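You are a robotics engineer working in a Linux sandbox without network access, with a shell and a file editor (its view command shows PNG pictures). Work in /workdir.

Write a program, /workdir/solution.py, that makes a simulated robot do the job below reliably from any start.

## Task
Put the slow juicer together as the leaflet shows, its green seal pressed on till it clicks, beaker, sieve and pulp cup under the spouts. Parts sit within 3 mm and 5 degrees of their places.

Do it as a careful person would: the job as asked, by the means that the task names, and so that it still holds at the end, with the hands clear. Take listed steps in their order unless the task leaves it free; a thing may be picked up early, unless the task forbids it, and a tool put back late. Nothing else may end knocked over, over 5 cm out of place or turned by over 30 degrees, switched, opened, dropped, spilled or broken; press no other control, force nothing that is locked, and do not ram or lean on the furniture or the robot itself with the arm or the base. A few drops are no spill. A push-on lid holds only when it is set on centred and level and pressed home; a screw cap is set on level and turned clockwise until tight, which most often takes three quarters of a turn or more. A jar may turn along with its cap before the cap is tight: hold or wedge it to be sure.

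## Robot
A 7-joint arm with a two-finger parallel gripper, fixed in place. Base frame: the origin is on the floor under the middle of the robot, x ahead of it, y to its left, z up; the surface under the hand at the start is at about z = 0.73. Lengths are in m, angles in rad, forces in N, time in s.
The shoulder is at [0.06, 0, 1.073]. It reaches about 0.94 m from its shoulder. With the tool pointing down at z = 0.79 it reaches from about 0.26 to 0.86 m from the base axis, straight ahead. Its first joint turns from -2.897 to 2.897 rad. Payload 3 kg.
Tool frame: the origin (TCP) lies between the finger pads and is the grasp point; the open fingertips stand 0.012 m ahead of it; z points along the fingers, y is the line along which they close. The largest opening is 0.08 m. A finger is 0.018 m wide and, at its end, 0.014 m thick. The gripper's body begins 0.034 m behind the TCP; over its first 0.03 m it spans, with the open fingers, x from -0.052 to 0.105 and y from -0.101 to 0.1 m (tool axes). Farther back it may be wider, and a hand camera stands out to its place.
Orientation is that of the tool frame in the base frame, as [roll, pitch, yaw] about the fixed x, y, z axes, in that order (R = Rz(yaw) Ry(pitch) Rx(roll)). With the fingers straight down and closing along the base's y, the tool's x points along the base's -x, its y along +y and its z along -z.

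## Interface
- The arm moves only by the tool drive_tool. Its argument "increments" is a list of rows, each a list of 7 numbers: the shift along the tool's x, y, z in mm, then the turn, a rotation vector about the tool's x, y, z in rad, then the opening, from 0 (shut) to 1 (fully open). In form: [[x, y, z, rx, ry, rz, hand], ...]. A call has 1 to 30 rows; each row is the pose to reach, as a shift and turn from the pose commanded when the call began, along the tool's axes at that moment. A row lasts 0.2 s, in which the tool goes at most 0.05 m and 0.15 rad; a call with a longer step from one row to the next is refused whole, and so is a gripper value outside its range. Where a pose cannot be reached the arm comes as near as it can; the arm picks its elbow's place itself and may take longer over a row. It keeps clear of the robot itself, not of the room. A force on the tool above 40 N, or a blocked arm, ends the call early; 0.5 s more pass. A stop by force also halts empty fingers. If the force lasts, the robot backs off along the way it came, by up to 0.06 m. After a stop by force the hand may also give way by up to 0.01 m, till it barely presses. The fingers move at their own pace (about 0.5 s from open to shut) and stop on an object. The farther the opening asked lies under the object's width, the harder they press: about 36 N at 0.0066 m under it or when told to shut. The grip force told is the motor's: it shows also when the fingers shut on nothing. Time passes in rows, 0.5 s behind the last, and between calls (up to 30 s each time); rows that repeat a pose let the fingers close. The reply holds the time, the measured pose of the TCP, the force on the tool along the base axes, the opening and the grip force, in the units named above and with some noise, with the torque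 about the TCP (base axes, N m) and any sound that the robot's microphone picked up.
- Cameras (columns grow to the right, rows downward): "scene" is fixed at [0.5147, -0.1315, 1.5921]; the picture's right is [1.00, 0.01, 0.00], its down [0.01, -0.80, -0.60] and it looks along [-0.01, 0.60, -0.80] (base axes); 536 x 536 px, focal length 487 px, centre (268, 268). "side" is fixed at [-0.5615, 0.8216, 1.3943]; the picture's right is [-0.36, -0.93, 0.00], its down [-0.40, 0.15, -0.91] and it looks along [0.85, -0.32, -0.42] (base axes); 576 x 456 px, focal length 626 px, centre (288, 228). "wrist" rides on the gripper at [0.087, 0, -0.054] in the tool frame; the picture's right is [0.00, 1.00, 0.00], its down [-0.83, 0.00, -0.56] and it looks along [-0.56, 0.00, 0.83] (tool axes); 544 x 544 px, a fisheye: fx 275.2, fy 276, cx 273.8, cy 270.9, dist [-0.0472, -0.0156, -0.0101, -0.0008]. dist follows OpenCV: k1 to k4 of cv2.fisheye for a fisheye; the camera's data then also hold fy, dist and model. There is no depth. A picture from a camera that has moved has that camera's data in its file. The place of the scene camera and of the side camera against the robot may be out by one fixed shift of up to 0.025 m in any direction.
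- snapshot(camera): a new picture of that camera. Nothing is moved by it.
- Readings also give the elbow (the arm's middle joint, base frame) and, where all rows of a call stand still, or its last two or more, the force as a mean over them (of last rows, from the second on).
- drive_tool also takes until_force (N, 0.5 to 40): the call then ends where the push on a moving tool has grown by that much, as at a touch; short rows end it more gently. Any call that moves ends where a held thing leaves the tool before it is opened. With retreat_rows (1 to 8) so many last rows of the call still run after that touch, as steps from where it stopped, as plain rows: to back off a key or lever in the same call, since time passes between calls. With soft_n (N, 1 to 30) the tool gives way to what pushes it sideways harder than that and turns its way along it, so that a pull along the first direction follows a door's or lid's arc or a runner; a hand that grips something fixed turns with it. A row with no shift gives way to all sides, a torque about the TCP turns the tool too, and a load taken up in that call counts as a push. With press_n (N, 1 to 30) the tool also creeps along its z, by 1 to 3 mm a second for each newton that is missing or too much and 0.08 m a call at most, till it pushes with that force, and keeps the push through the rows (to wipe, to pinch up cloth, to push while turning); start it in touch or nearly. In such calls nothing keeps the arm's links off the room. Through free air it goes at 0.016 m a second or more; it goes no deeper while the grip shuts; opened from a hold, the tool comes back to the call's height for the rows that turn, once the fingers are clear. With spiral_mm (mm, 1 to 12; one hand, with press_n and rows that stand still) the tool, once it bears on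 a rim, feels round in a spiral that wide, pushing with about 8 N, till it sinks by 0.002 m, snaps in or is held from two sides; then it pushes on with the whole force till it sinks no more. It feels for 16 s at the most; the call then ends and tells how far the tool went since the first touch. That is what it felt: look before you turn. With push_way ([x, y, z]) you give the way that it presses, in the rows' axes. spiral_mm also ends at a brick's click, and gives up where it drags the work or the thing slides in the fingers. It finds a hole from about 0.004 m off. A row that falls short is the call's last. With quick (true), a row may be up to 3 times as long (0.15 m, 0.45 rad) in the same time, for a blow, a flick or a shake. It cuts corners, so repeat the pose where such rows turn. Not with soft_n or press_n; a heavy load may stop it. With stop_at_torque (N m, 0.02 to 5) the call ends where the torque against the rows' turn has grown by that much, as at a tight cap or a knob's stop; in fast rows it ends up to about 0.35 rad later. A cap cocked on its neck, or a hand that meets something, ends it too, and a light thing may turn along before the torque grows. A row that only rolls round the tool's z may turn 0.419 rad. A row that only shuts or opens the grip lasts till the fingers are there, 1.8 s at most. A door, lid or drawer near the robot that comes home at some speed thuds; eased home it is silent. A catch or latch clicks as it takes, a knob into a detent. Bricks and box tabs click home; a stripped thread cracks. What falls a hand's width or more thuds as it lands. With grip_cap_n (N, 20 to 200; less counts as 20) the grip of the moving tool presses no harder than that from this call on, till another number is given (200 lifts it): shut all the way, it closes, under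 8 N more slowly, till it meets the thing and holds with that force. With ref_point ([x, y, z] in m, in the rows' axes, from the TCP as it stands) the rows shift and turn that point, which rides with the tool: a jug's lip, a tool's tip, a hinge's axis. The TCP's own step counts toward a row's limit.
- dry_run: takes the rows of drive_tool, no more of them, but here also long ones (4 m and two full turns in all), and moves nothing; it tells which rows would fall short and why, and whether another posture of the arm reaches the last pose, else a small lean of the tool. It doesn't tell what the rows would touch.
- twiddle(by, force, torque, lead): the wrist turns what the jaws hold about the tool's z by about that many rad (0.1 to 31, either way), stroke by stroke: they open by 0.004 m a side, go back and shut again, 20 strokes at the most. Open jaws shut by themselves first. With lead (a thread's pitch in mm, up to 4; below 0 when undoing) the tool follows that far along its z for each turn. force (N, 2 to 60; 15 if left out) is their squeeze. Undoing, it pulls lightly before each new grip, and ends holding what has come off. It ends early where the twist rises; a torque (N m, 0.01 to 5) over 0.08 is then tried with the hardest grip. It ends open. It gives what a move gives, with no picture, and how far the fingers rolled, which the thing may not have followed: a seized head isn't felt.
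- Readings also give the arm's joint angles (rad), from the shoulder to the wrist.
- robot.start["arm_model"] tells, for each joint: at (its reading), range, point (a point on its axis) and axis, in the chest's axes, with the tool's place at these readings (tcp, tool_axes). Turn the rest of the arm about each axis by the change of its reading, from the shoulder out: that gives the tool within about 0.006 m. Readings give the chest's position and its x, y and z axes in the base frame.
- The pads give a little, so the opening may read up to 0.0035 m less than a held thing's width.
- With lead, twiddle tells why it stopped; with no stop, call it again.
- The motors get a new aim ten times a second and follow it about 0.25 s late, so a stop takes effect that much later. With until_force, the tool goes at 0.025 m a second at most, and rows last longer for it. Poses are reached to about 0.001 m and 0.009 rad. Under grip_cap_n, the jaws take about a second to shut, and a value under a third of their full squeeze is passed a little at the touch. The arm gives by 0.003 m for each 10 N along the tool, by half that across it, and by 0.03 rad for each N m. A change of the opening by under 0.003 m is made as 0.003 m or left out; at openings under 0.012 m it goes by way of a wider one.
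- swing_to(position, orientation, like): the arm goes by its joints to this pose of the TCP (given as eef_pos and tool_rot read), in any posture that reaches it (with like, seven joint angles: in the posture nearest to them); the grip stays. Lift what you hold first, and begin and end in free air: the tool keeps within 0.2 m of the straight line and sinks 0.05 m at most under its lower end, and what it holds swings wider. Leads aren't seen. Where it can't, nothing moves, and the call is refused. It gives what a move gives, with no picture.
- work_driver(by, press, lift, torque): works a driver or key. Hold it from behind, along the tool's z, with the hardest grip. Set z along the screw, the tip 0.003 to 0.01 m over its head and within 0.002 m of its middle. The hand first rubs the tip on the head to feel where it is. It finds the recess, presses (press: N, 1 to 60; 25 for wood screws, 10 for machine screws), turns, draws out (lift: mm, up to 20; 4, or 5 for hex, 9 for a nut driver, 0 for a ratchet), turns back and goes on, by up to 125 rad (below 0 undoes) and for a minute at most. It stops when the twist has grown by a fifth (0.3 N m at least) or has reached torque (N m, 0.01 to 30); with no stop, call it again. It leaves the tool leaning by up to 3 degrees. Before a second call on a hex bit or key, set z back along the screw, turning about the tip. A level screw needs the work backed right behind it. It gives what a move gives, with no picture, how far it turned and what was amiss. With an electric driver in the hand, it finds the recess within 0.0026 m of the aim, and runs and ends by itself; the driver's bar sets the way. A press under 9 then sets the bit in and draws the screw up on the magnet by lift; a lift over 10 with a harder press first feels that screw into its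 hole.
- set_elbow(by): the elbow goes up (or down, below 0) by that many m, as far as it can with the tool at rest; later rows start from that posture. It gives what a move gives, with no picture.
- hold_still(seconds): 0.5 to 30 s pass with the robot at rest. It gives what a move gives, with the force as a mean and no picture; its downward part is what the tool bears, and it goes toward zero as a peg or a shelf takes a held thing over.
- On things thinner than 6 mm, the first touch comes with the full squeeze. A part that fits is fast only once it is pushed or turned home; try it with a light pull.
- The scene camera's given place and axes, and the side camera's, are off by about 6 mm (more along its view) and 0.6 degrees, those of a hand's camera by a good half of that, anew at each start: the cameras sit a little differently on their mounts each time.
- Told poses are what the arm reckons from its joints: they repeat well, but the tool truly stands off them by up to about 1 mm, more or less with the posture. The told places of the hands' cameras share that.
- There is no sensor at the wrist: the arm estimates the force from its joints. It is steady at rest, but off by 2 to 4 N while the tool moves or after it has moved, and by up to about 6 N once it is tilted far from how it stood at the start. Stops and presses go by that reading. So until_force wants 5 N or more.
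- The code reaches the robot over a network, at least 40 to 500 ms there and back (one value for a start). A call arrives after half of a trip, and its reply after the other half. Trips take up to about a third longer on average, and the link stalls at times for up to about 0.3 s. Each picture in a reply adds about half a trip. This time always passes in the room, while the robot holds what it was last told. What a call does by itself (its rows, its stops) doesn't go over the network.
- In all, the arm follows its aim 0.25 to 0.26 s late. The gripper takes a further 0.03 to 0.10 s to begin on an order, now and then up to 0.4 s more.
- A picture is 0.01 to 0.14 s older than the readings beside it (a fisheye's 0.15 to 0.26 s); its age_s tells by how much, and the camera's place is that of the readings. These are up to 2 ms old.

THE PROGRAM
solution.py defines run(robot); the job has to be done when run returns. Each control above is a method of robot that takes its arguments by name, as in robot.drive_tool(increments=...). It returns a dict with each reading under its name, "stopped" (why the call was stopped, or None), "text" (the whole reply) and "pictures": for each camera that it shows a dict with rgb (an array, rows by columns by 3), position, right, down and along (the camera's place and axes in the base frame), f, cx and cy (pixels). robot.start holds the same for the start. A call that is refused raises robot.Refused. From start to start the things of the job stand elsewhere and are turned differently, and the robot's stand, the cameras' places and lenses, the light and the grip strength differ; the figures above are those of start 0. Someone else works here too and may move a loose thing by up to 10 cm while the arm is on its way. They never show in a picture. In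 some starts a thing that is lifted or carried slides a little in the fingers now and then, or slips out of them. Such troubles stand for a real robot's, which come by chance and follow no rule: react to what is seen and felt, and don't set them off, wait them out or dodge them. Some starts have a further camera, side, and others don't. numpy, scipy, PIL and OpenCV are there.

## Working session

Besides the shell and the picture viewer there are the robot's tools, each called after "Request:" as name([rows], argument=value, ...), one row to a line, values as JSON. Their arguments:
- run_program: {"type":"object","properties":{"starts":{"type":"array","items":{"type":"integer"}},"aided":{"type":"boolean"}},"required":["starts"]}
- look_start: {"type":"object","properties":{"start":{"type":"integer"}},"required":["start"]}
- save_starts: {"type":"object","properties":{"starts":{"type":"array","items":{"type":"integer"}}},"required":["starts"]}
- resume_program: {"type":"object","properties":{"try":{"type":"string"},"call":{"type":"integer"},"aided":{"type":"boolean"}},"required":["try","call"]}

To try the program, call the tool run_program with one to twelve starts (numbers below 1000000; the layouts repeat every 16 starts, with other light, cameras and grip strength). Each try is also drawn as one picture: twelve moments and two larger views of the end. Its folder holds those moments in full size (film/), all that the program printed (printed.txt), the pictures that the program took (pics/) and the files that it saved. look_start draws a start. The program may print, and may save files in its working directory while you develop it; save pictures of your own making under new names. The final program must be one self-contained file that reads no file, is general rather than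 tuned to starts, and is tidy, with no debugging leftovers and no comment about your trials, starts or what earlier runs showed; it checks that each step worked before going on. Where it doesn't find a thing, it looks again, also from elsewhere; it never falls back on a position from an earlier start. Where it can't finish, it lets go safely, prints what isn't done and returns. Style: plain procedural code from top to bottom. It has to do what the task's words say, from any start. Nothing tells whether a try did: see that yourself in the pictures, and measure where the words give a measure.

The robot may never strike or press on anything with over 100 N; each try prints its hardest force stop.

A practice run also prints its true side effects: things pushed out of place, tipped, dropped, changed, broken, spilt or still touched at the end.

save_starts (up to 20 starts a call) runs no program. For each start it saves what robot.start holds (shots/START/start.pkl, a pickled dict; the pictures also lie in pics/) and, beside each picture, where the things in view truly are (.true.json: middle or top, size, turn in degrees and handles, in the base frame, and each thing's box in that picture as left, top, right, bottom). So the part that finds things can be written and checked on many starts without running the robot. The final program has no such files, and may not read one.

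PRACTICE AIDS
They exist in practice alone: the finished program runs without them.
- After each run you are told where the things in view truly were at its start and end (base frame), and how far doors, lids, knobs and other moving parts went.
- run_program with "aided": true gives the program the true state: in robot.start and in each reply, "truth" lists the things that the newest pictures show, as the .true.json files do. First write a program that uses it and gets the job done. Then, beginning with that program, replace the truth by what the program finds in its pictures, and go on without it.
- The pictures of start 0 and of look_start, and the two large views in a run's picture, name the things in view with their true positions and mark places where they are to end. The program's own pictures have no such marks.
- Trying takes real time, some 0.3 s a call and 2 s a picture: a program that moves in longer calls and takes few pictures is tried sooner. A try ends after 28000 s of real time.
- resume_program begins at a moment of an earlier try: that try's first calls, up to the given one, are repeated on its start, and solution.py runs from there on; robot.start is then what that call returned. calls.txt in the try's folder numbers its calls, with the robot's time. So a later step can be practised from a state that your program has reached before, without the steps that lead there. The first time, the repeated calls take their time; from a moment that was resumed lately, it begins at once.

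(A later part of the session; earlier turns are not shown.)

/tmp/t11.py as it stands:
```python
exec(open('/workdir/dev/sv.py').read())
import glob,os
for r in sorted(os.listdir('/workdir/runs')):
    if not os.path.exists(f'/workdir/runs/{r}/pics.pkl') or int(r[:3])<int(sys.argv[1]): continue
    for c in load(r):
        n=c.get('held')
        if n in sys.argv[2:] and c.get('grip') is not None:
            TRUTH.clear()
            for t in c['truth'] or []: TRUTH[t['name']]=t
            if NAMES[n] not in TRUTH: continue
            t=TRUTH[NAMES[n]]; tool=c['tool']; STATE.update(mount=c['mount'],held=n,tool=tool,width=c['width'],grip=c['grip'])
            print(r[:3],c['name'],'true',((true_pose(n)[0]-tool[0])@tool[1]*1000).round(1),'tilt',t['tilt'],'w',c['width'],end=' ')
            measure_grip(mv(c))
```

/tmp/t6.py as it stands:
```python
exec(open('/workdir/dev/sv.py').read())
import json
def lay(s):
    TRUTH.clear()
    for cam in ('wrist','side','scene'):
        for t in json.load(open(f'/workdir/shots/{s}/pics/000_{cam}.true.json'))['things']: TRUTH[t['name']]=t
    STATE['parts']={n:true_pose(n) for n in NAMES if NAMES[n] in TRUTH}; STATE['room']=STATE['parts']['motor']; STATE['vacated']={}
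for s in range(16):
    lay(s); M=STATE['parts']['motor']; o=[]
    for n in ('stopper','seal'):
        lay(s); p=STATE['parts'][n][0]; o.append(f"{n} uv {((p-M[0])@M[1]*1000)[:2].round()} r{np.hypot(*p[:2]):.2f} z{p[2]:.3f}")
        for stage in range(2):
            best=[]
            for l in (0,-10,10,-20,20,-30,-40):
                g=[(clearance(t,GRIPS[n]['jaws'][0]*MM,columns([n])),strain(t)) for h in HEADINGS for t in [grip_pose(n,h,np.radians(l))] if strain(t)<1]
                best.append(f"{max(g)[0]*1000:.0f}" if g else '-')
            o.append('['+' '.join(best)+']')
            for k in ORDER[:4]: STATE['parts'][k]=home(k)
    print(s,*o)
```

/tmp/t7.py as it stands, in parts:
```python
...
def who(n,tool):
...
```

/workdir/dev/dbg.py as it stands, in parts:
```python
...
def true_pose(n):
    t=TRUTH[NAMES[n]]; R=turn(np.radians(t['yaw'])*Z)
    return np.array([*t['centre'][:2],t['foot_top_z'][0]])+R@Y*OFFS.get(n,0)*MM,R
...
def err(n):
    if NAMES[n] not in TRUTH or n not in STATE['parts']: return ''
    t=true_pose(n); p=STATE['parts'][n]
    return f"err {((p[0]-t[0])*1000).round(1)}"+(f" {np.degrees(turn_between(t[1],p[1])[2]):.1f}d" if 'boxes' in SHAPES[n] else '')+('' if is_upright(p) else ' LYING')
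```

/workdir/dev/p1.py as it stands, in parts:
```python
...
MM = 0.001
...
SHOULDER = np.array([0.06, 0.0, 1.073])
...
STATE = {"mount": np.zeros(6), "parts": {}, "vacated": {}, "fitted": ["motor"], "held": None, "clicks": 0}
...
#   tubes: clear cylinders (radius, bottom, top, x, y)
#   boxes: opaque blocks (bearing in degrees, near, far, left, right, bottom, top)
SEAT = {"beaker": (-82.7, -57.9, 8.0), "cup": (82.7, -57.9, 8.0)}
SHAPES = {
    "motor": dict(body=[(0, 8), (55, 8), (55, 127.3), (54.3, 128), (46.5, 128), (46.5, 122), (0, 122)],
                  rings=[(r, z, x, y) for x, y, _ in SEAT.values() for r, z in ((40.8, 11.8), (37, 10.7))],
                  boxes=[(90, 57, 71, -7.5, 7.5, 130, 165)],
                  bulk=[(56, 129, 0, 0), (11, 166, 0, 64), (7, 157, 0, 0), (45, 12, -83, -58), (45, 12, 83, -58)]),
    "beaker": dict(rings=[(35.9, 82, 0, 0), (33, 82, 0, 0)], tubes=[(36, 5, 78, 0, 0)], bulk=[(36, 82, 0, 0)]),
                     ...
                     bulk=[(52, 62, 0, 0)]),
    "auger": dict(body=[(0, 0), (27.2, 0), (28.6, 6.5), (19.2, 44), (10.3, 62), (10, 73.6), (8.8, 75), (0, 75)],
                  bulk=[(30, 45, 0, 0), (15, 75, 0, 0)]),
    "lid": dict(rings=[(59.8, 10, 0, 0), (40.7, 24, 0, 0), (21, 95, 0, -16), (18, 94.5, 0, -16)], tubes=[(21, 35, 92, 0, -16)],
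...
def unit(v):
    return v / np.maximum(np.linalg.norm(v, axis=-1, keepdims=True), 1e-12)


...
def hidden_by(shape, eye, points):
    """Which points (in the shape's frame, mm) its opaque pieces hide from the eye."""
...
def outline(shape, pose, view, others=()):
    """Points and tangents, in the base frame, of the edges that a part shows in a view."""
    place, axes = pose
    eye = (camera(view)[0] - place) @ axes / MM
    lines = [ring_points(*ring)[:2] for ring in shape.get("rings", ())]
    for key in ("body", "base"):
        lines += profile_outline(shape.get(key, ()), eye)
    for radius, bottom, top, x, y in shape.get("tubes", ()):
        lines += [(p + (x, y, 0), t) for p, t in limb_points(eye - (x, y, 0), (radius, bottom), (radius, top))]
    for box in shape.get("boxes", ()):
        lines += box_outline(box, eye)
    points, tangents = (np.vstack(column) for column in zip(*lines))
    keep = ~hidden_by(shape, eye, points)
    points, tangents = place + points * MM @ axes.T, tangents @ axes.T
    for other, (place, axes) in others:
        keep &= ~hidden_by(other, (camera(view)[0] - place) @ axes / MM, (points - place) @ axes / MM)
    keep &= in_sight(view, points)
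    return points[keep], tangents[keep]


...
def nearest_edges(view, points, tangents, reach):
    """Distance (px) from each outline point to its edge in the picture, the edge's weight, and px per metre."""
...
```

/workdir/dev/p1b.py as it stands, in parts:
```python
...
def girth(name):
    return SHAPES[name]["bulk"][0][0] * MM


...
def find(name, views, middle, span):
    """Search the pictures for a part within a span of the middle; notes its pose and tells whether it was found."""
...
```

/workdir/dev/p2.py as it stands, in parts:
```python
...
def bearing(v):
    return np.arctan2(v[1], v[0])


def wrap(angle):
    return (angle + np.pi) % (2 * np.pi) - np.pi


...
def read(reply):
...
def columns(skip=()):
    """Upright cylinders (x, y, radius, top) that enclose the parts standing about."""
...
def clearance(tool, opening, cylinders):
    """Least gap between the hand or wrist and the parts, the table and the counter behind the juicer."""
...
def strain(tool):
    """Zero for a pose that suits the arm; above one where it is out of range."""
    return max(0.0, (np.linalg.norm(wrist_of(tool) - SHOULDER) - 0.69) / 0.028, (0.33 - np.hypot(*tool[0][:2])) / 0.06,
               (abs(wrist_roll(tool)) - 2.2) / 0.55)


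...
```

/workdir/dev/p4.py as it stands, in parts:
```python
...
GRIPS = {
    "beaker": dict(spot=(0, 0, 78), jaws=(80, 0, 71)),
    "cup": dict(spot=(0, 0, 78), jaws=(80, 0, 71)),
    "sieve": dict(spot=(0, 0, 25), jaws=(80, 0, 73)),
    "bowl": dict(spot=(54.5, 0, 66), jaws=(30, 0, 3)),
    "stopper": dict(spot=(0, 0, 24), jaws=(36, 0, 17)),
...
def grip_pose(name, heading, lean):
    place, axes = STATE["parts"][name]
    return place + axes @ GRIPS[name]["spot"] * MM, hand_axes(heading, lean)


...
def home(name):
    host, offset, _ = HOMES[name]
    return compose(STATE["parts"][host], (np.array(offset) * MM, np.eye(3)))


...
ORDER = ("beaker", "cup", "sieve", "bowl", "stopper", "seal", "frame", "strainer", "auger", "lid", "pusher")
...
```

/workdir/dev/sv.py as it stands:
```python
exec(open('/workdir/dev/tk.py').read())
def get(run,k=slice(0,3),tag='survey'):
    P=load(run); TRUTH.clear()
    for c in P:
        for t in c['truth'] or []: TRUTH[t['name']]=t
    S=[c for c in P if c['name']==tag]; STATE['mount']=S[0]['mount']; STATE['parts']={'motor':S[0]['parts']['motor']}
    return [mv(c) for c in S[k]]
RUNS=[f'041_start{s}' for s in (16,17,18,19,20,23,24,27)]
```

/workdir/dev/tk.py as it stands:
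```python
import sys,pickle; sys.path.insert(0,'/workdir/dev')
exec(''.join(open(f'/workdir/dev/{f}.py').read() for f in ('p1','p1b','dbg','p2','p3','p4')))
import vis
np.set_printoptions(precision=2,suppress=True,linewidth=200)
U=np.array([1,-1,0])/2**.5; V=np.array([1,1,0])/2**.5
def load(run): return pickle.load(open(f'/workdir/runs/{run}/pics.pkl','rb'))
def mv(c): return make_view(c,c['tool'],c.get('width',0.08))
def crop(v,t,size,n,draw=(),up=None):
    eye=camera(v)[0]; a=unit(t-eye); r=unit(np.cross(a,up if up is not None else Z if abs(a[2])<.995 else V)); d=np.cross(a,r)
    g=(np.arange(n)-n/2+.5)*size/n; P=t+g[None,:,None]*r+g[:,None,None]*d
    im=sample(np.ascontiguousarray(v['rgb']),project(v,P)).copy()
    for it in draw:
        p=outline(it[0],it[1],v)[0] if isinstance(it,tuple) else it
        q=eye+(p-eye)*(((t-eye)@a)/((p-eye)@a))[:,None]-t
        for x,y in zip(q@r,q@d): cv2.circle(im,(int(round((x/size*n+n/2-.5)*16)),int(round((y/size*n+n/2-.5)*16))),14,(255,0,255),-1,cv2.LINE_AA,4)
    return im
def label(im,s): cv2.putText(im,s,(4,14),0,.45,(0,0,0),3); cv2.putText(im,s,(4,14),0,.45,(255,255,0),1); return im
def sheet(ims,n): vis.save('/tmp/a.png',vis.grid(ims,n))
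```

```bash
cd /workdir; cat /tmp/t7.py; time python3 /tmp/t7.py 2>&1 | cut -c1-250 | tail -40; ls shots
```

```text
exec(open('/tmp/t6.py').read().split('for s in range(16)')[0])
def who(n,tool):
    place,axes=tool; o=[]
    for k in STATE['parts']:
        if k==n: continue
        c=columns([q for q in STATE['parts'] if q!=k])
        for nm,pts in (('body',place+HAND@axes.T),('wrist',arm_balls(tool))):
            g=gap_to(c,pts)-.05*(nm=='wrist')
            if g<.015: o.append(f'{k}/{nm} {g*1000:.0f}')
    return ' '.join(o)+f" low {((place+HAND@axes.T)[:,2].min()-TABLE)*1000:.0f} back {((place+HAND@axes.T-STATE['room'][0])@STATE['room'][1][:,1]).max()*1000:.0f}"
for s,n in ((11,'seal'),(7,'seal'),(8,'seal'),(1,'seal'),(5,'stopper'),(11,'stopper')):
    lay(s)
    for k in ORDER[:4]: STATE['parts'][k]=home(k)
    p=STATE['parts'][n][0]; print(s,n,'dist',np.linalg.norm((p-SHOULDER)[:2]).round(3))
    for l in ((-5,5,-15,-25,-30,-35,-40,-45) if n=='seal' else (-25,-30,-35,-40,-45,20,25)):
        g=[(clearance(t,GRIPS[n]['jaws'][0]*MM,columns([n])),strain(t),h) for h in np.radians(np.arange(0,360,5)) for t in [grip_pose(n,h,np.radians(l))] if strain(t)<1]
        if g:
            b=max(g); print('   ',l,f"gap {b[0]*1000:.0f} strain {b[1]:.2f} h {np.degrees(wrap(b[2]-bearing(p-SHOULDER))):.0f}",who(n,grip_pose(n,b[2],np.radians(l))))
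    -40 gap -14 strain 0.81 h 174 beaker/wrist -13 sieve/wrist -14 bowl/wrist 4 strainer/body -3 strainer/wrist -11 low 21 back 233
    -45 gap -14 strain 0.98 h 149 beaker/wrist 12 sieve/wrist 3 stopper/wrist -1 strainer/body -8 strainer/wrist -14 low 15 back 232
7 seal dist 0.872
    -35 gap 15 strain 0.81 h -175  low 27 back 297
    -40 gap 7 strain 0.86 h -165 beaker/wrist 10 sieve/wrist 7 strainer/wrist 9 low 21 back 292
    -45 gap -6 strain 0.86 h -165 beaker/wrist 6 sieve/wrist 5 strainer/wrist -6 low 15 back 283
8 seal dist 0.798
    -5 gap 7 strain 0.51 h 164 frame/body 7 strainer/body 11 low 52 back 224
    5 gap 4 strain 0.53 h -21 frame/body 4 strainer/body 5 low 52 back 168
    -15 gap 0 strain 0.00 h 164 frame/body 0 strainer/body 7 low 46 back 212
    -25 gap -5 strain 0.00 h 164 frame/body -5 strainer/body 3 low 39 back 197
    -30 gap -7 strain 0.00 h 164 frame/body -7 strainer/body 2 low 35 back 189
    -35 gap -8 strain 0.00 h 164 frame/body -8 frame/wrist 10 strainer/body -4 low 31 back 180
    -40 gap -12 strain 0.23 h 174 frame/body -12 frame/wrist 6 strainer/body -9 low 25 back 176
    -45 gap -12 strain 0.98 h -101 frame/body -12 strainer/body -6 strainer/wrist 11 low 19 back 238
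1 seal dist 0.792
    -5 gap 6 strain 0.97 h -162 frame/body 6 low 52 back 209
    5 gap 4 strain 0.40 h -37 frame/body 4 strainer/body 13 low 52 back 164
    -15 gap -5 strain 0.97 h -162 frame/body -5 low 46 back 200
    -25 gap -13 strain 1.00 h -92 frame/body -13 strainer/body 14 low 39 back 227
    -30 gap -17 strain 0.79 h -97 frame/body -17 low 35 back 225
    -35 gap -17 strain 0.86 h -97 frame/body -17 strainer/body 14 low 31 back 227
    -40 gap -20 strain 0.18 h 173 frame/body -20 frame/wrist 5 strainer/body -6 low 25 back 162
    -45 gap -20 strain 0.18 h 173 frame/body -20 frame/wrist 3 strainer/body -8 low 19 back 153
5 stopper dist 0.509
    -25 gap 2 strain 0.00 h 120 beaker/body 6 sieve/body 2 strainer/body 5 low 46 back 19
    -30 gap 5 strain 0.00 h 120 beaker/body 10 sieve/body 5 strainer/body 6 low 42 back 12
    -35 gap 7 strain 0.00 h 120 beaker/body 14 sieve/body 7 strainer/body 9 low 39 back 5
    -40 gap 13 strain 0.00 h 120 sieve/body 13 strainer/body 13 low 33 back -3
    -45 gap 13 strain 0.00 h 120  low 27 back -8
    20 gap -1 strain 0.00 h -70 beaker/body 3 sieve/body -1 strainer/body 0 low 42 back 19
    25 gap 2 strain 0.00 h -65 beaker/body 5 sieve/body 2 strainer/body 3 low 32 back 11
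11 stopper dist 0.634
    -25 gap 2 strain 0.00 h 130 beaker/body 7 sieve/body 2 strainer/body 5 low 46 back 18
    -30 gap 5 strain 0.00 h 130 beaker/body 11 sieve/body 5 strainer/body 6 low 42 back 11
    -35 gap 8 strain 0.00 h 130 beaker/body 15 sieve/body 8 strainer/body 10 low 39 back 4
    -40 gap 13 strain 0.00 h 130 sieve/body 14 strainer/body 14 low 33 back -3
    -45 gap 13 strain 0.00 h 130  low 27 back -9
    20 gap 0 strain 0.00 h -60 beaker/body 3 sieve/body 0 strainer/body 1 low 42 back 19
    25 gap 3 strain 0.00 h -55 beaker/body 5 sieve/body 3 strainer/body 4 low 32 back 10
0
1
10
11
12
13
14
15
2
3
4
5
6
7
8
9
real	0m1.797s
user	0m1.748s
sys	0m0.064s
```

```bash
cd /workdir; cat /tmp/t5.py; echo; cat /tmp/t6.py | head -30
```

```text
exec(open('/workdir/dev/sv.py').read())
import json
for s in range(16):
    TRUTH.clear()
    for cam in ('wrist','side','scene'):
        for t in json.load(open(f'/workdir/shots/{s}/pics/000_{cam}.true.json'))['things']: TRUTH[t['name']]=t
    STATE['parts']={n:true_pose(n) for n in NAMES if NAMES[n] in TRUTH}; STATE['room']=STATE['parts']['motor']; STATE['vacated']={}
    o=[]
    for n in ORDER:
        if n not in STATE['parts']: o.append(n+' unseen'); continue
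        try:
            h,l=choose_grip(n); tool=grip_pose(n,h,l); gap=clearance(tool,max(GRIPS[n]['jaws'][0],GRIPS[n]['jaws'][2])*MM,columns([n]))
            STATE['vacated'][n]=STATE['parts'][n]
            STATE['held']=n; STATE['grip']=compose(inverse(tool),STATE['parts'].pop(n)); STATE['width']=GRIPS[n]['jaws'][2]*MM
            if l or gap<.012 or strain(tool)>.5: o.append(f"{n} h{np.degrees(wrap(h-bearing(tool[0]))):.0f} l{np.degrees(l):.0f} gap{gap*1000:.0f} s{strain(tool):.1f};")
            skip=("motor","bowl",*INSIDE) if n in INSIDE else ()
            t=tool_for(cheapest(ways_to_put(home(n),skip))); gap=clearance(t,STATE['width']+.008,columns(skip))
            if gap<.008: o.append(f'put {n} gap{gap*1000:.0f};')
        except Setback as e: o.append(f'{n} FAIL {"take" if n in STATE["parts"] else "put"};')
        STATE['parts'][n]=home(n); STATE['held']=None
    print(s,*o)

exec(open('/workdir/dev/sv.py').read())
import json
def lay(s):
    TRUTH.clear()
    for cam in ('wrist','side','scene'):
        for t in json.load(open(f'/workdir/shots/{s}/pics/000_{cam}.true.json'))['things']: TRUTH[t['name']]=t
    STATE['parts']={n:true_pose(n) for n in NAMES if NAMES[n] in TRUTH}; STATE['room']=STATE['parts']['motor']; STATE['vacated']={}
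for s in range(16):
    lay(s); M=STATE['parts']['motor']; o=[]
    for n in ('stopper','seal'):
        lay(s); p=STATE['parts'][n][0]; o.append(f"{n} uv {((p-M[0])@M[1]*1000)[:2].round()} r{np.hypot(*p[:2]):.2f} z{p[2]:.3f}")
        for stage in range(2):
            best=[]
            for l in (0,-10,10,-20,20,-30,-40):
                g=[(clearance(t,GRIPS[n]['jaws'][0]*MM,columns([n])),strain(t)) for h in HEADINGS for t in [grip_pose(n,h,np.radians(l))] if strain(t)<1]
                best.append(f"{max(g)[0]*1000:.0f}" if g else '-')
            o.append('['+' '.join(best)+']')
            for k in ORDER[:4]: STATE['parts'][k]=home(k)
    print(s,*o)
```

```bash
cd /workdir; python3 /tmp/t5.py; python3 /tmp/t6.py; cat > /tmp/t13.py <<'E'
exec(open('/tmp/t6.py').read().split('for s in range(16)')[0])
ims=[]
for s in range(16):
    lay(s); M=STATE['parts']['motor']; im=np.full((230,400,3),255,np.uint8)
    def px(p):
        q=(p-M[0])@M[1]*1000; return int(200+q[0]*.46),int(130-q[1]*.46)
    for n,(p,R) in STATE['parts'].items():
        cv2.circle(im,px(p),int(girth(n)*460),(0,130,0) if n=='seal' else (255,100,0) if n=='stopper' else (0,0,0),1+(n in('seal','stopper')))
        cv2.putText(im,n[:5],(px(p)[0]-16,px(p)[1]+3),0,.33,(0,0,200),1)
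    cv2.arrowedLine(im,px(M[0]),px(M[0]+unit(SHOULDER-M[0])*.15),(200,0,0),1)
    label(im,f"{s} motor r={np.hypot(*M[0][:2]):.2f}"); cv2.rectangle(im,(0,0),(399,229),(128,128,128),1); ims.append(im)
sheet(ims,4)
E
python3 /tmp/t13.py
```

```text
0 put beaker gap7; put cup gap7; sieve h-81 l10 gap20 s0.0; put sieve gap6; put stopper gap7; seal h131 l-30 gap11 s0.0; put pusher gap5;
1 put beaker gap7; put cup gap7; sieve h-31 l10 gap20 s0.0; put sieve gap6; stopper h138 l-40 gap13 s0.0; put stopper gap4; seal h-13 l0 gap13 s0.9; pusher h6 l10 gap75 s0.3; put pusher gap6;
2 put beaker gap7; put cup gap7; put sieve gap6; put stopper gap7; seal h4 l10 gap18 s0.3; put pusher gap5;
3 put beaker gap7; put cup gap7; sieve h-31 l10 gap22 s0.0; put sieve gap6; stopper h138 l-40 gap13 s0.0; put stopper gap4; seal h178 l-20 gap21 s0.3; pusher h6 l10 gap75 s0.3; put pusher gap6;
4 put beaker gap7; put cup gap7; put sieve gap5; put stopper gap7; seal h-171 l-35 gap15 s0.7; pusher h23 l10 gap89 s0.0; put pusher gap6;
5 put beaker gap7; put cup gap7; put sieve gap5; stopper h126 l-40 gap13 s0.0; put stopper gap4; put pusher gap5;
6 put beaker gap7; put cup gap7; put sieve gap5; stopper h132 l-40 gap13 s0.0; put stopper gap4; put pusher gap5;
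7 put beaker gap7; put cup gap7; put sieve gap5; put stopper gap7; seal h-172 l-35 gap15 s0.8; pusher h6 l10 gap75 s0.3; put pusher gap6;
8 put beaker gap7; put cup gap7; put sieve gap5; put stopper gap7; seal h168 l-5 gap7 s0.5; pusher h6 l10 gap75 s0.3; put pusher gap6;
9 put beaker gap7; put cup gap7; put sieve gap5; put stopper gap7; seal h-5 l0 gap9 s0.0; pusher h23 l20 gap54 s0.0; put pusher gap6;
10 put beaker gap7; put cup gap7; put sieve gap5; stopper h138 l-40 gap13 s0.0; put stopper gap4; put pusher gap5;
11 put beaker gap7; put cup gap7; sieve h-5 l10 gap20 s0.1; put sieve gap6; stopper h135 l-40 gap13 s0.0; put stopper gap4; seal FAIL take; pusher h25 l10 gap98 s0.0; put pusher gap6;
12 put beaker gap7; put cup gap7; put sieve gap5; stopper h143 l-40 gap13 s0.0; put stopper gap4; seal h-6 l10 gap23 s0.4; pusher h32 l10 gap81 s0.0; put pusher gap6;
13 put beaker gap7; put cup gap7; put sieve gap6; put stopper gap7; put pusher gap6;
14 put beaker gap7; put cup gap7; put sieve gap5; put stopper gap7; put pusher gap5;
15 put beaker gap7; put cup gap7; put sieve gap5; stopper h149 l-40 gap13 s0.0; put stopper gap4; put pusher gap6;
0 stopper uv [-193. -236.] r0.41 z0.726 [26 20 32 23 22 22 13] [42 36 36 30 22 22 13] seal uv [-107.  229.] r0.85 z0.730 [- -4 33 7 18 15 1] [- -4 3 6 8 13 1]
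1 stopper uv [-170.  -64.] r0.61 z0.734 [1 2 1 1 7 6 -1] [-4 -8 -5 -1 0 5 13] seal uv [-359.  107.] r0.82 z0.734 [13 1 -6 -10 -14 -17 -20] [13 1 -6 -10 -14 -17 -20]
2 stopper uv [-132. -215.] r0.38 z0.730 [37 38 40 34 26 26 17] [46 40 40 34 26 26 17] seal uv [-292.  207.] r0.83 z0.730 [- 18 33 26 18 19 9] [- 18 33 26 18 19 9]
3 stopper uv [-170.  -64.] r0.61 z0.734 [1 2 1 1 7 6 -1] [-4 -8 -5 -1 0 5 13] seal uv [-209.  191.] r0.87 z0.730 [- - - 21 8 11 0] [- - - 21 8 12 -4]
4 stopper uv [-175. -187.] r0.50 z0.734 [23 15 28 23 27 22 21] [50 44 44 38 30 30 21] seal uv [-294.  195.] r0.90 z0.730 [- - - - - 19 9] [- - - - - 19 9]
5 stopper uv [-170.  -64.] r0.53 z0.734 [1 3 1 1 7 -7 -12] [-4 -8 -5 -1 -1 5 13] seal uv [-213.  177.] r0.78 z0.730 [32 20 19 25 18 12 3] [32 20 19 25 18 7 -7]
6 stopper uv [-170.  -64.] r0.52 z0.734 [1 2 1 0 7 -1 -3] [-4 -8 -5 -1 -1 5 13] seal uv [-177.  179.] r0.76 z0.730 [33 23 26 26 18 15 5] [29 23 21 26 18 12 -6]
7 stopper uv [-146. -218.] r0.45 z0.730 [37 27 40 32 26 26 17] [46 40 40 34 26 26 17] seal uv [-210.  233.] r0.91 z0.730 [- - - - - - 9] [- - - - - - 7]
8 stopper uv [-108. -206.] r0.46 z0.730 [46 40 40 34 26 26 17] [46 38 40 34 26 26 17] seal uv [-339.  121.] r0.83 z0.734 [- 4 -6 -2 -14 -7 -16] [- 4 -6 -2 -14 -7 -12]
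9 stopper uv [-183. -178.] r0.44 z0.734 [11 12 18 17 17 16 15] [50 44 44 38 30 30 21] seal uv [-325.  122.] r0.75 z0.734 [10 21 19 28 22 -0 -10] [10 21 19 28 22 -0 -10]
10 stopper uv [-170.  -64.] r0.56 z0.734 [1 3 1 1 7 6 -2] [-4 -8 -5 -1 -1 5 13] seal uv [-371.   95.] r0.76 z0.734 [13 20 17 3 3 -5 -11] [13 20 17 3 3 -5 -11]
11 stopper uv [-170.  -64.] r0.67 z0.734 [1 2 1 1 6 -1 -2] [-4 -8 -5 -1 0 5 13] seal uv [-175.  184.] r0.91 z0.730 [- - - - - - -4] [- - - - - - -14]
12 stopper uv [-171.  -64.] r0.56 z0.734 [-0 2 1 1 6 6 -1] [-4 -8 -5 -1 0 5 13] seal uv [-166.  231.] r0.85 z0.730 [- -6 25 5 18 19 6] [- -6 25 5 18 19 -1]
13 stopper uv [-166. -196.] r0.39 z0.734 [25 19 30 25 30 30 21] [50 44 44 38 30 30 21] seal uv [-312.  183.] r0.80 z0.730 [29 33 25 26 18 19 9] [29 33 25 26 18 19 9]
14 stopper uv [-181. -173.] r0.36 z0.734 [10 12 17 19 19 18 18] [50 39 44 38 30 30 21] seal uv [-244.  237.] r0.77 z0.730 [27 9 29 -1 18 16 7] [27 9 29 -1 18 16 7]
15 stopper uv [-170.  -63.] r0.46 z0.734 [1 3 1 7 7 6 -1] [-4 -8 -5 -1 -1 5 13] seal uv [-270.  172.] r0.69 z0.730 [36 29 22 26 18 19 9] [36 29 22 26 18 19 9]
```

View /tmp/a.png

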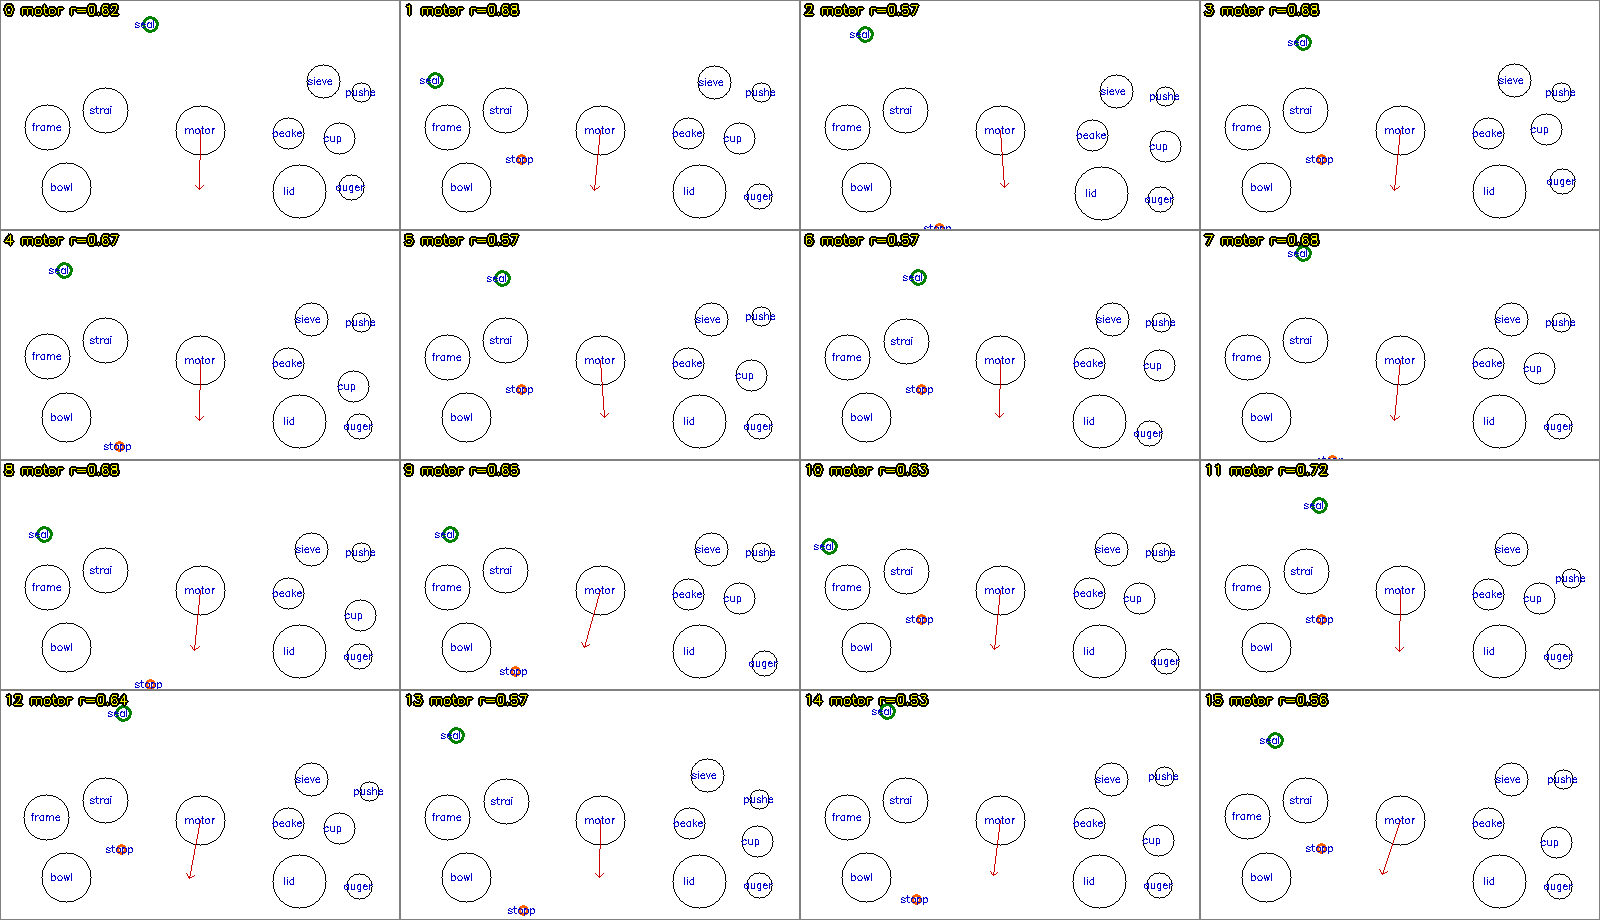

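```bash
cd /workdir; cat > /tmp/t14.py <<'E'
exec(open('/tmp/t7.py').read().split('for s,n in')[0])
for s,n,gone in ((11,'seal','strainer'),(8,'seal','frame'),(5,'stopper','strainer'),(4,'seal','strainer')):
    lay(s)
    for k in ORDER[:4+(n=='seal')]: STATE['parts'][k]=home(k)
    del STATE['parts'][gone]
    p=STATE['parts'][n][0]; print(s,n,'dist',np.linalg.norm((p-SHOULDER)[:2]).round(3))
    for l in ((-36,-38,-40,-42,-45) if s==11 else (0,10,-10,-20,-30,-35)):
        g=[(clearance(t,GRIPS[n]['jaws'][0]*MM,columns([n])),strain(t),h) for h in np.radians(np.arange(0,360,5)) for t in [grip_pose(n,h,np.radians(l))] if strain(t)<1]
        if g:
            b=max(g); print('   ',l,f"gap {b[0]*1000:.0f} strain {b[1]:.2f} h {np.degrees(wrap(b[2]-bearing(p-SHOULDER))):.0f}",who(n,grip_pose(n,b[2],np.radians(l))))
E
python3 /tmp/t14.py; ls runs/047_start13/film | head -30
```

```text
11 seal dist 0.877
    -36 gap 1 strain 0.99 h 164 beaker/wrist 2 sieve/wrist 1 bowl/wrist 15 low 26 back 241
    -38 gap 4 strain 0.99 h 159 beaker/wrist 5 sieve/wrist 4 low 24 back 240
    -40 gap 1 strain 0.93 h 159 beaker/wrist 2 sieve/wrist 1 low 21 back 236
    -42 gap 5 strain 0.95 h 154 beaker/wrist 6 sieve/wrist 5 low 19 back 235
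    -45 gap 3 strain 0.98 h 149 beaker/wrist 12 sieve/wrist 3 low 15 back 232
8 seal dist 0.798
    10 gap 19 strain 0.99 h 84  low 49 back 231
    -10 gap 27 strain 0.86 h -166  low 49 back 221
    -20 gap 18 strain 0.85 h 99  low 42 back 217
    -30 gap 23 strain 0.87 h 99  low 35 back 213
    -35 gap 19 strain 0.92 h 99  low 31 back 211
5 stopper dist 0.509
    0 gap -2 strain 0.87 h -115 beaker/body -1 sieve/body -2 low 62 back 37
    10 gap 8 strain 0.71 h -110 beaker/body 9 sieve/body 8 frame/body 9 low 56 back 39
    -10 gap -7 strain 0.00 h 85 beaker/body 1 sieve/body -7 bowl/body -3 low 56 back 39
    -20 gap 3 strain 0.00 h 80 beaker/body 9 sieve/body 3 bowl/body 12 low 50 back 38
    -30 gap 14 strain 0.00 h 70 sieve/body 14 low 42 back 38
    -35 gap 19 strain 0.00 h 75  low 39 back 37
4 seal dist 0.869
    -30 gap 19 strain 0.99 h 166  low 31 back 263
    -35 gap 15 strain 0.89 h -164  low 27 back 264
00_443s.png
01_467s.png
02_522s.png
03_550s.png
04_579s.png
05_646s.png
06_681s.png
07_760s.png
08_802s.png
09_845s.png
10_938s.png
11_963s.png
```

View /workdir/runs/047_start13/film.png

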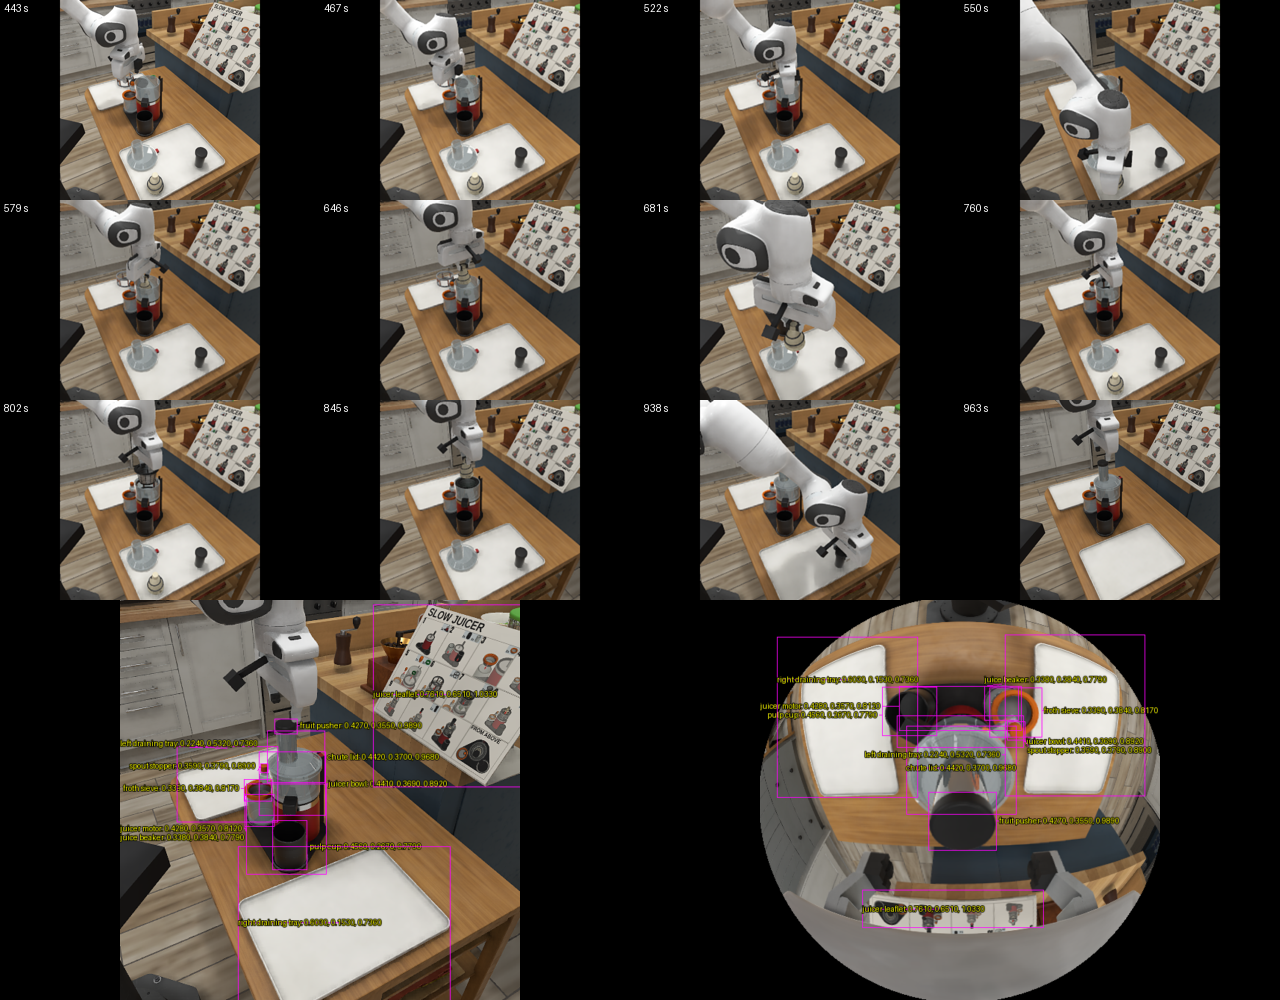

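```bash
cd /workdir/dev; mkdir -p old; cp p1.py p1b.py p2.py p3.py p4.py old/; python3 - <<'E'
import re
def sub(f,a,b,n=1):
    s=open(f).read(); assert s.count(a)>=1,(f,a); open(f,'w').write(s.replace(a,b,n))
# auger: the thread hides the cone's outline
sub('p1.py','''#   boxes: opaque blocks (bearing in degrees, near, far, left, right, bottom, top)
''','''#   boxes: opaque blocks (bearing in degrees, near, far, left, right, bottom, top)
#   vague: heights between which the outline is not sharp
#   bulk:  upright cylinders that enclose the part (radius, top, x, y)
''')
sub('p1.py','''                  bulk=[(30, 45, 0, 0), (15, 75, 0, 0)]),''','''                  vague=(8, 61), bulk=[(30, 45, 0, 0), (15, 75, 0, 0)]),''')
sub('p1.py','''    keep = ~hidden_by(shape, eye, points)
''','''    low, high = shape.get("vague", (0, 0))
    keep = ~hidden_by(shape, eye, points) & ((points[:, 2] <= low) | (points[:, 2] >= high))
''')
E
cd /workdir; python3 /tmp/t11.py 40 auger; cat /tmp/t3.py
```

```text
040 put auger true [ 2.  -0.2 72.3] tilt 0 w 0.0195    grip auger [ 5.1 -0.7 72.5] moved [ 3.7 -1.  -0.2] [ 0.6  2.3 -0.2] 0.73
047 see seal true [-0.3 -0.5 72.9] tilt 0 w 0.0195    grip auger [ 2.2 -1.1 73.6] moved [ 2.2 -0.9  0.4] [ 0.6  1.3 -0. ] 0.65
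047 see seal true [ 0.8 -0.9 73.5] tilt 1 w 0.0189    grip auger [ 4.  -0.5 72. ] moved [ 1.3  0.5 -0.5] [-0.3  1.   0.1] 0.57
047 see seal true [ 0.1  0.  73.2] tilt 1 w 0.0189    grip auger [ 4.6 -0.2 73.1] moved [ 1.1 -0.1 -0.2] [-0.1  0.8  0. ] 0.6
047 see seal true [ 0.8 -0.6 73.1] tilt 1 w 0.0189    grip auger [ 3.9 -0.2 73.2] moved [-0.3  0.4  0.1] [-0.1 -0.2  0. ] 0.62
047 put auger true [ 0.2  0.2 73.1] tilt 0 w 0.0195    grip auger [ 3.  -0.3 73.3] moved [ 2.5 -0.4  0.4] [ 0.2  1.5 -0. ] 0.7
exec(open('/workdir/dev/sv.py').read())
import time
out={}
for r in RUNS:
    vs=get(r); t0=time.time()
    for n in list(CUES)[1:]:
        DBG.clear(); ok=find(n,vs,STATE['parts']['motor'][0],.55); tp=true_pose(n)
        if ok:
            p=STATE['parts'][n]; wood=paint_at("wood", vs, p[0] + ring_points(girth(n) / MM + 8, 0)[0] * MM)
            out.setdefault(n,[]).append('/'.join(f"{d[1]+d[2]:.2f}" for d in DBG)+f"({np.linalg.norm((p[0]-tp[0])[:2])*1000:.0f},z{(p[0]-tp[0])[2]*1000:.0f} w{wood:.2f}"+('' if is_upright(p) else f' LY{np.degrees(bearing(p[1][:,2])):.0f}')+')')
        else: out.setdefault(n,[]).append('MISS'+'/'.join(f"{d[1]+d[2]:.2f}" for d in DBG))
    print(r,round(time.time()-t0,1),end='; ')
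print()
for n,o in out.items(): print(f'{n:9s}',' '.join(o))
```

```bash
cd /workdir; cat > /tmp/t12.py <<'E'
exec(open('/workdir/dev/sv.py').read())
ims=[]
for r,tags in (('040_start13',('put auger',)),('047_start13',('put auger','see seal')),):
    for c in load(r):
        n=c.get('held')
        if c['name'] in tags and len(ims)<6:
            TRUTH.clear()
            for t in c['truth'] or []: TRUTH[t['name']]=t
            tool=c['tool']; STATE.update(mount=c['mount'],held=n,tool=tool,width=c['width'],grip=c['grip'])
            v=mv(c); tp=true_pose(n); tp=(tp[0]+tool[1]@np.array([1,-.7,0])*MM,tp[1])
            p,t=outline(SHAPES[n],tp,v); o,w,s=nearest_edges(v,p,t,5); loc=(p-tool[0])@tool[1]*1000
            out=unit((p-tp[0])*(1,1,0)); d=o/np.sum(s*out,1)*1000
            lo=(p[:,2]-tp[0][2]<.008)
            print(r[:3],TRUTH['auger']['size'] if 'size' in TRUTH['auger'] else '',' '.join(f"{y:.0f}:{x:.1f}" for y,x in sorted(zip(loc[lo,1],d[lo]))[::3]))
            ims.append(label(crop(v,tp[0]+tool[1][:,0]*.022,0.05,400,[(SHAPES[n],tp)],up=tool[1][:,0])[:250],c['name']))
sheet(ims,3)
E
python3 /tmp/t12.py
```

```text
040 [0.058, 0.058, 0.075] -29:0.2 -29:0.2 -26:0.7 -23:1.2 -22:1.3 -16:1.3 -8:1.3 -0:1.7 7:1.4 15:1.3 20:1.8 21:1.9 23:1.5 27:0.7 28:1.8Traceback (most recent call last):
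  File "/tmp/t12.py", line 10, in <module>
    v=mv(c); tp=true_pose(n); tp=(tp[0]+tool[1]@np.array([1,-.7,0])*MM,tp[1])
                ~~~~~~~~~^^^
  File "<string>", line 463, in true_pose
KeyError: None
```

View /tmp/a.png

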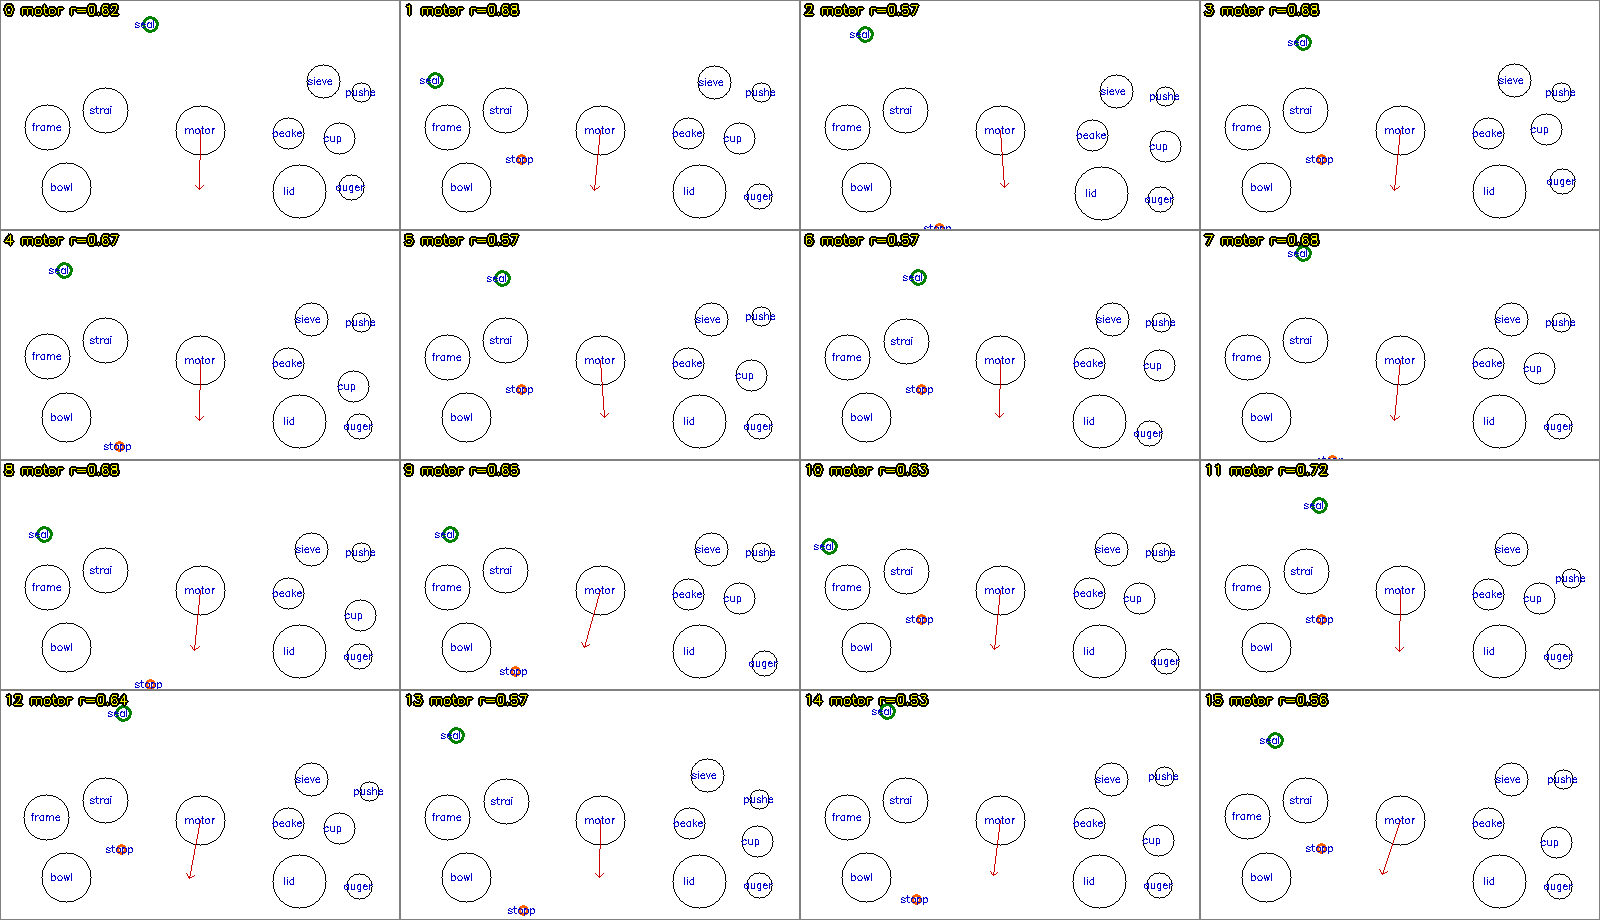

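```bash
cd /workdir; sed -i 's/(0, 0), (27.2, 0), (28.6, 6.5), (19.2, 44)/(0, 0), (28.8, 0), (28.8, 6.5), (19.2, 44)/' dev/p1.py; python3 /tmp/t11.py 40 auger; sed -i 's/for n in list(CUES)\[1:\]/for n in sys.argv[1:] or list(CUES)[1:]/' /tmp/t3.py; python3 /tmp/t3.py auger; sed -i 's/vague=(8, 61), bulk/vague=(8, 8), bulk/' dev/p1.py;  python3 /tmp/t11.py 40 auger;  python3 /tmp/t3.py auger
```

```text
040 put auger true [ 2.  -0.2 72.3] tilt 0 w 0.0195    grip auger [ 2.7 -0.6 73. ] moved [ 1.3 -0.9  0.3] [ 0.4  0.7 -0.1] 0.68
047 see seal true [-0.3 -0.5 72.9] tilt 0 w 0.0195    grip auger [ 0.6 -0.8 72.8] moved [ 0.6 -0.6 -0.3] [ 0.4  0.6 -0. ] 0.58
047 see seal true [ 0.8 -0.9 73.5] tilt 1 w 0.0189    grip auger [ 2.1  0.1 72.2] moved [-0.5  1.1 -0.4] [-0.7 -0.3  0.1] 0.69
047 see seal true [ 0.1  0.  73.2] tilt 1 w 0.0189    grip auger [ 2.1 -0.4 73.5] moved [-1.4 -0.3  0.2] [ 0.1 -1.  -0. ] 0.64
047 see seal true [ 0.8 -0.6 73.1] tilt 1 w 0.0189    grip auger [ 1.6 -0.2 73.6] moved [-2.5  0.3  0.4] [-0.1 -1.8  0. ] 0.66
047 put auger true [ 0.2  0.2 73.1] tilt 0 w 0.0195    grip auger [ 0.5 -0.7 73.7] moved [ 0.  -0.7  0.7] [ 0.5 -0.3 -0. ] 0.7
041_start16 1.6; 041_start17 1.6; 041_start18 1.6; 041_start19 1.6; 041_start20 1.5; 041_start23 1.6; 041_start24 1.7; 041_start27 1.6; 
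auger     1.34/0.68/0.72(1,z-0 w-0.00) 1.33/0.67/0.83(4,z-0 w0.00) 1.29/0.89/0.72(3,z-0 w0.00) 1.28/0.80/0.72(3,z-0 w-0.00) 1.20/0.63/0.80(4,z-0 w0.00) 1.39/0.70/0.76(1,z-0 w0.00) 1.31/0.66/0.63(2,z-0 w0.00) 1.25/0.63/0.79(6,z-0 w0.00)
040 put auger true [ 2.  -0.2 72.3] tilt 0 w 0.0195    grip auger [ 2.6 -0.8 73. ] moved [ 1.2 -1.1  0.3] [ 0.5  0.7 -0.2] 0.63
047 see seal true [-0.3 -0.5 72.9] tilt 0 w 0.0195    grip auger [ 0.5 -0.9 73. ] moved [ 0.5 -0.8 -0.1] [ 0.4  0.6 -0. ] 0.59
047 see seal true [ 0.8 -0.9 73.5] tilt 1 w 0.0189    grip auger [ 1.3 -0.1 73.7] moved [-1.3  0.9  1.1] [-0.4 -0.8  0.1] 0.61
047 see seal true [ 0.1  0.  73.2] tilt 1 w 0.0189    grip auger [ 2.1 -0.4 73.5] moved [-1.4 -0.3  0.2] [ 0.1 -1.1 -0. ] 0.6
047 see seal true [ 0.8 -0.6 73.1] tilt 1 w 0.0189    grip auger [ 1.7 -0.1 73.6] moved [-2.5  0.5  0.5] [-0.2 -1.7  0. ] 0.61
047 put auger true [ 0.2  0.2 73.1] tilt 0 w 0.0195    grip auger [ 0.1 -1.  73.9] moved [-0.3 -1.   0.9] [ 0.6 -0.3 -0. ] 0.63
041_start16 1.7; 041_start17 1.6; 041_start18 1.6; 041_start19 1.6; 041_start20 1.6; 041_start23 1.7; 041_start24 1.6; 041_start27 1.6; 
auger     1.38/0.69/0.71(2,z-0 w-0.00) 1.35/0.67/0.87(4,z-0 w0.00) 1.34/0.89/0.70(3,z-0 w0.00) 1.31/0.76/0.79(4,z-0 w0.00) 1.30/0.67/0.92(4,z-0 w0.00) 1.39/0.85/0.72(4,z-0 w0.00) 1.36/0.70/0.66(4,z-0 w0.00) 1.29/0.66/0.80(3,z-0 w0.00)
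```

```bash
cd /workdir; cat > /tmp/t15.py <<'E'
exec(open('/workdir/dev/sv.py').read())
import os
for vague in ((8,8),(8,61)):
  SHAPES['auger']['vague']=vague
  for r in sorted(os.listdir('/workdir/runs')):
    if not os.path.exists(f'/workdir/runs/{r}/pics.pkl') or int(r[:3])<40: continue
    for c in load(r):
        if c['name'] in('take auger','locate auger') and 'auger' in c['parts']:
            TRUTH.clear()
            for t in c['truth'] or []: TRUTH[t['name']]=t
            STATE.update(mount=c['mount'],held=None,tool=c['tool'],parts=dict(c['parts'])); DBG.clear()
            v=mv(c); find('auger',[v],c['parts']['auger'][0],.03); print(vague,r[:3],c['name'],err('auger'),[(round(d[1],2),round(d[2],2)) for d in DBG], 'cue', ((DBG[0][3]-true_pose('auger')[0])*1000).round(1))
E
python3 /tmp/t15.py
```

```text
(8, 8) 040 take auger err [ 8.3  2.2 -0.2] [(0.6, 0.32)] cue [ 4.   1.4 -2. ]
(8, 8) 047 locate auger err [ 2.4 -0.2 -0. ] [(0.8, 0.84)] cue [ 0.6  0.6 -2. ]
(8, 8) 047 take auger err [ 0.3  0.  -0.2] [(0.6, 0.5)] cue [ 1.9 -0.1 -2. ]
(8, 8) 047 locate auger err [ 2.5 -0.4  0. ] [(0.83, 0.79)] cue [-0.8  0.1 -2. ]
(8, 8) 047 take auger err [ 5.6  1.9 -0.1] [(0.62, 0.48)] cue [ 1.9  1.3 -2. ]
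(8, 61) 040 take auger err [ 8.5  3.6 -0. ] [(0.6, 0.47)] cue [ 4.   1.4 -2. ]
(8, 61) 047 locate auger err [ 2.4 -0.2 -0. ] [(0.8, 0.84)] cue [ 0.6  0.6 -2. ]
(8, 61) 047 take auger err [-0.4 -0.1 -0.2] [(0.6, 0.54)] cue [ 1.9 -0.1 -2. ]
(8, 61) 047 locate auger err [ 2.5 -0.4  0. ] [(0.83, 0.79)] cue [-0.8  0.1 -2. ]
(8, 61) 047 take auger err [ 5.6  1.8 -0. ] [(0.62, 0.5)] cue [ 1.9  1.3 -2. ]
```

```bash
cd /workdir; cat > /tmp/t15.py <<'E'
exec(open('/workdir/dev/sv.py').read())
import os
ims=[]
for r in sorted(os.listdir('/workdir/runs')):
    if not os.path.exists(f'/workdir/runs/{r}/pics.pkl') or int(r[:3])<40: continue
    for c in load(r):
        if c['name'] in('take auger','locate auger') and 'auger' in c['parts']:
            TRUTH.clear()
            for t in c['truth'] or []: TRUTH[t['name']]=t
            STATE.update(mount=c['mount'],held=None,tool=c['tool'],parts=dict(c['parts'])); DBG.clear()
            v=mv(c); tp=true_pose('auger'); SHAPES['auger']['vague']=(8,8)
            ims.append(label(crop(v,tp[0]+.035*Z,.1,300,[(SHAPES['auger'],tp)],up=-c['tool'][1][:,0]),c['name']+str(TRUTH['auger']['yaw'])))
sheet(ims,5)
E
python3 /tmp/t15.py
```

```text
(no output)
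```

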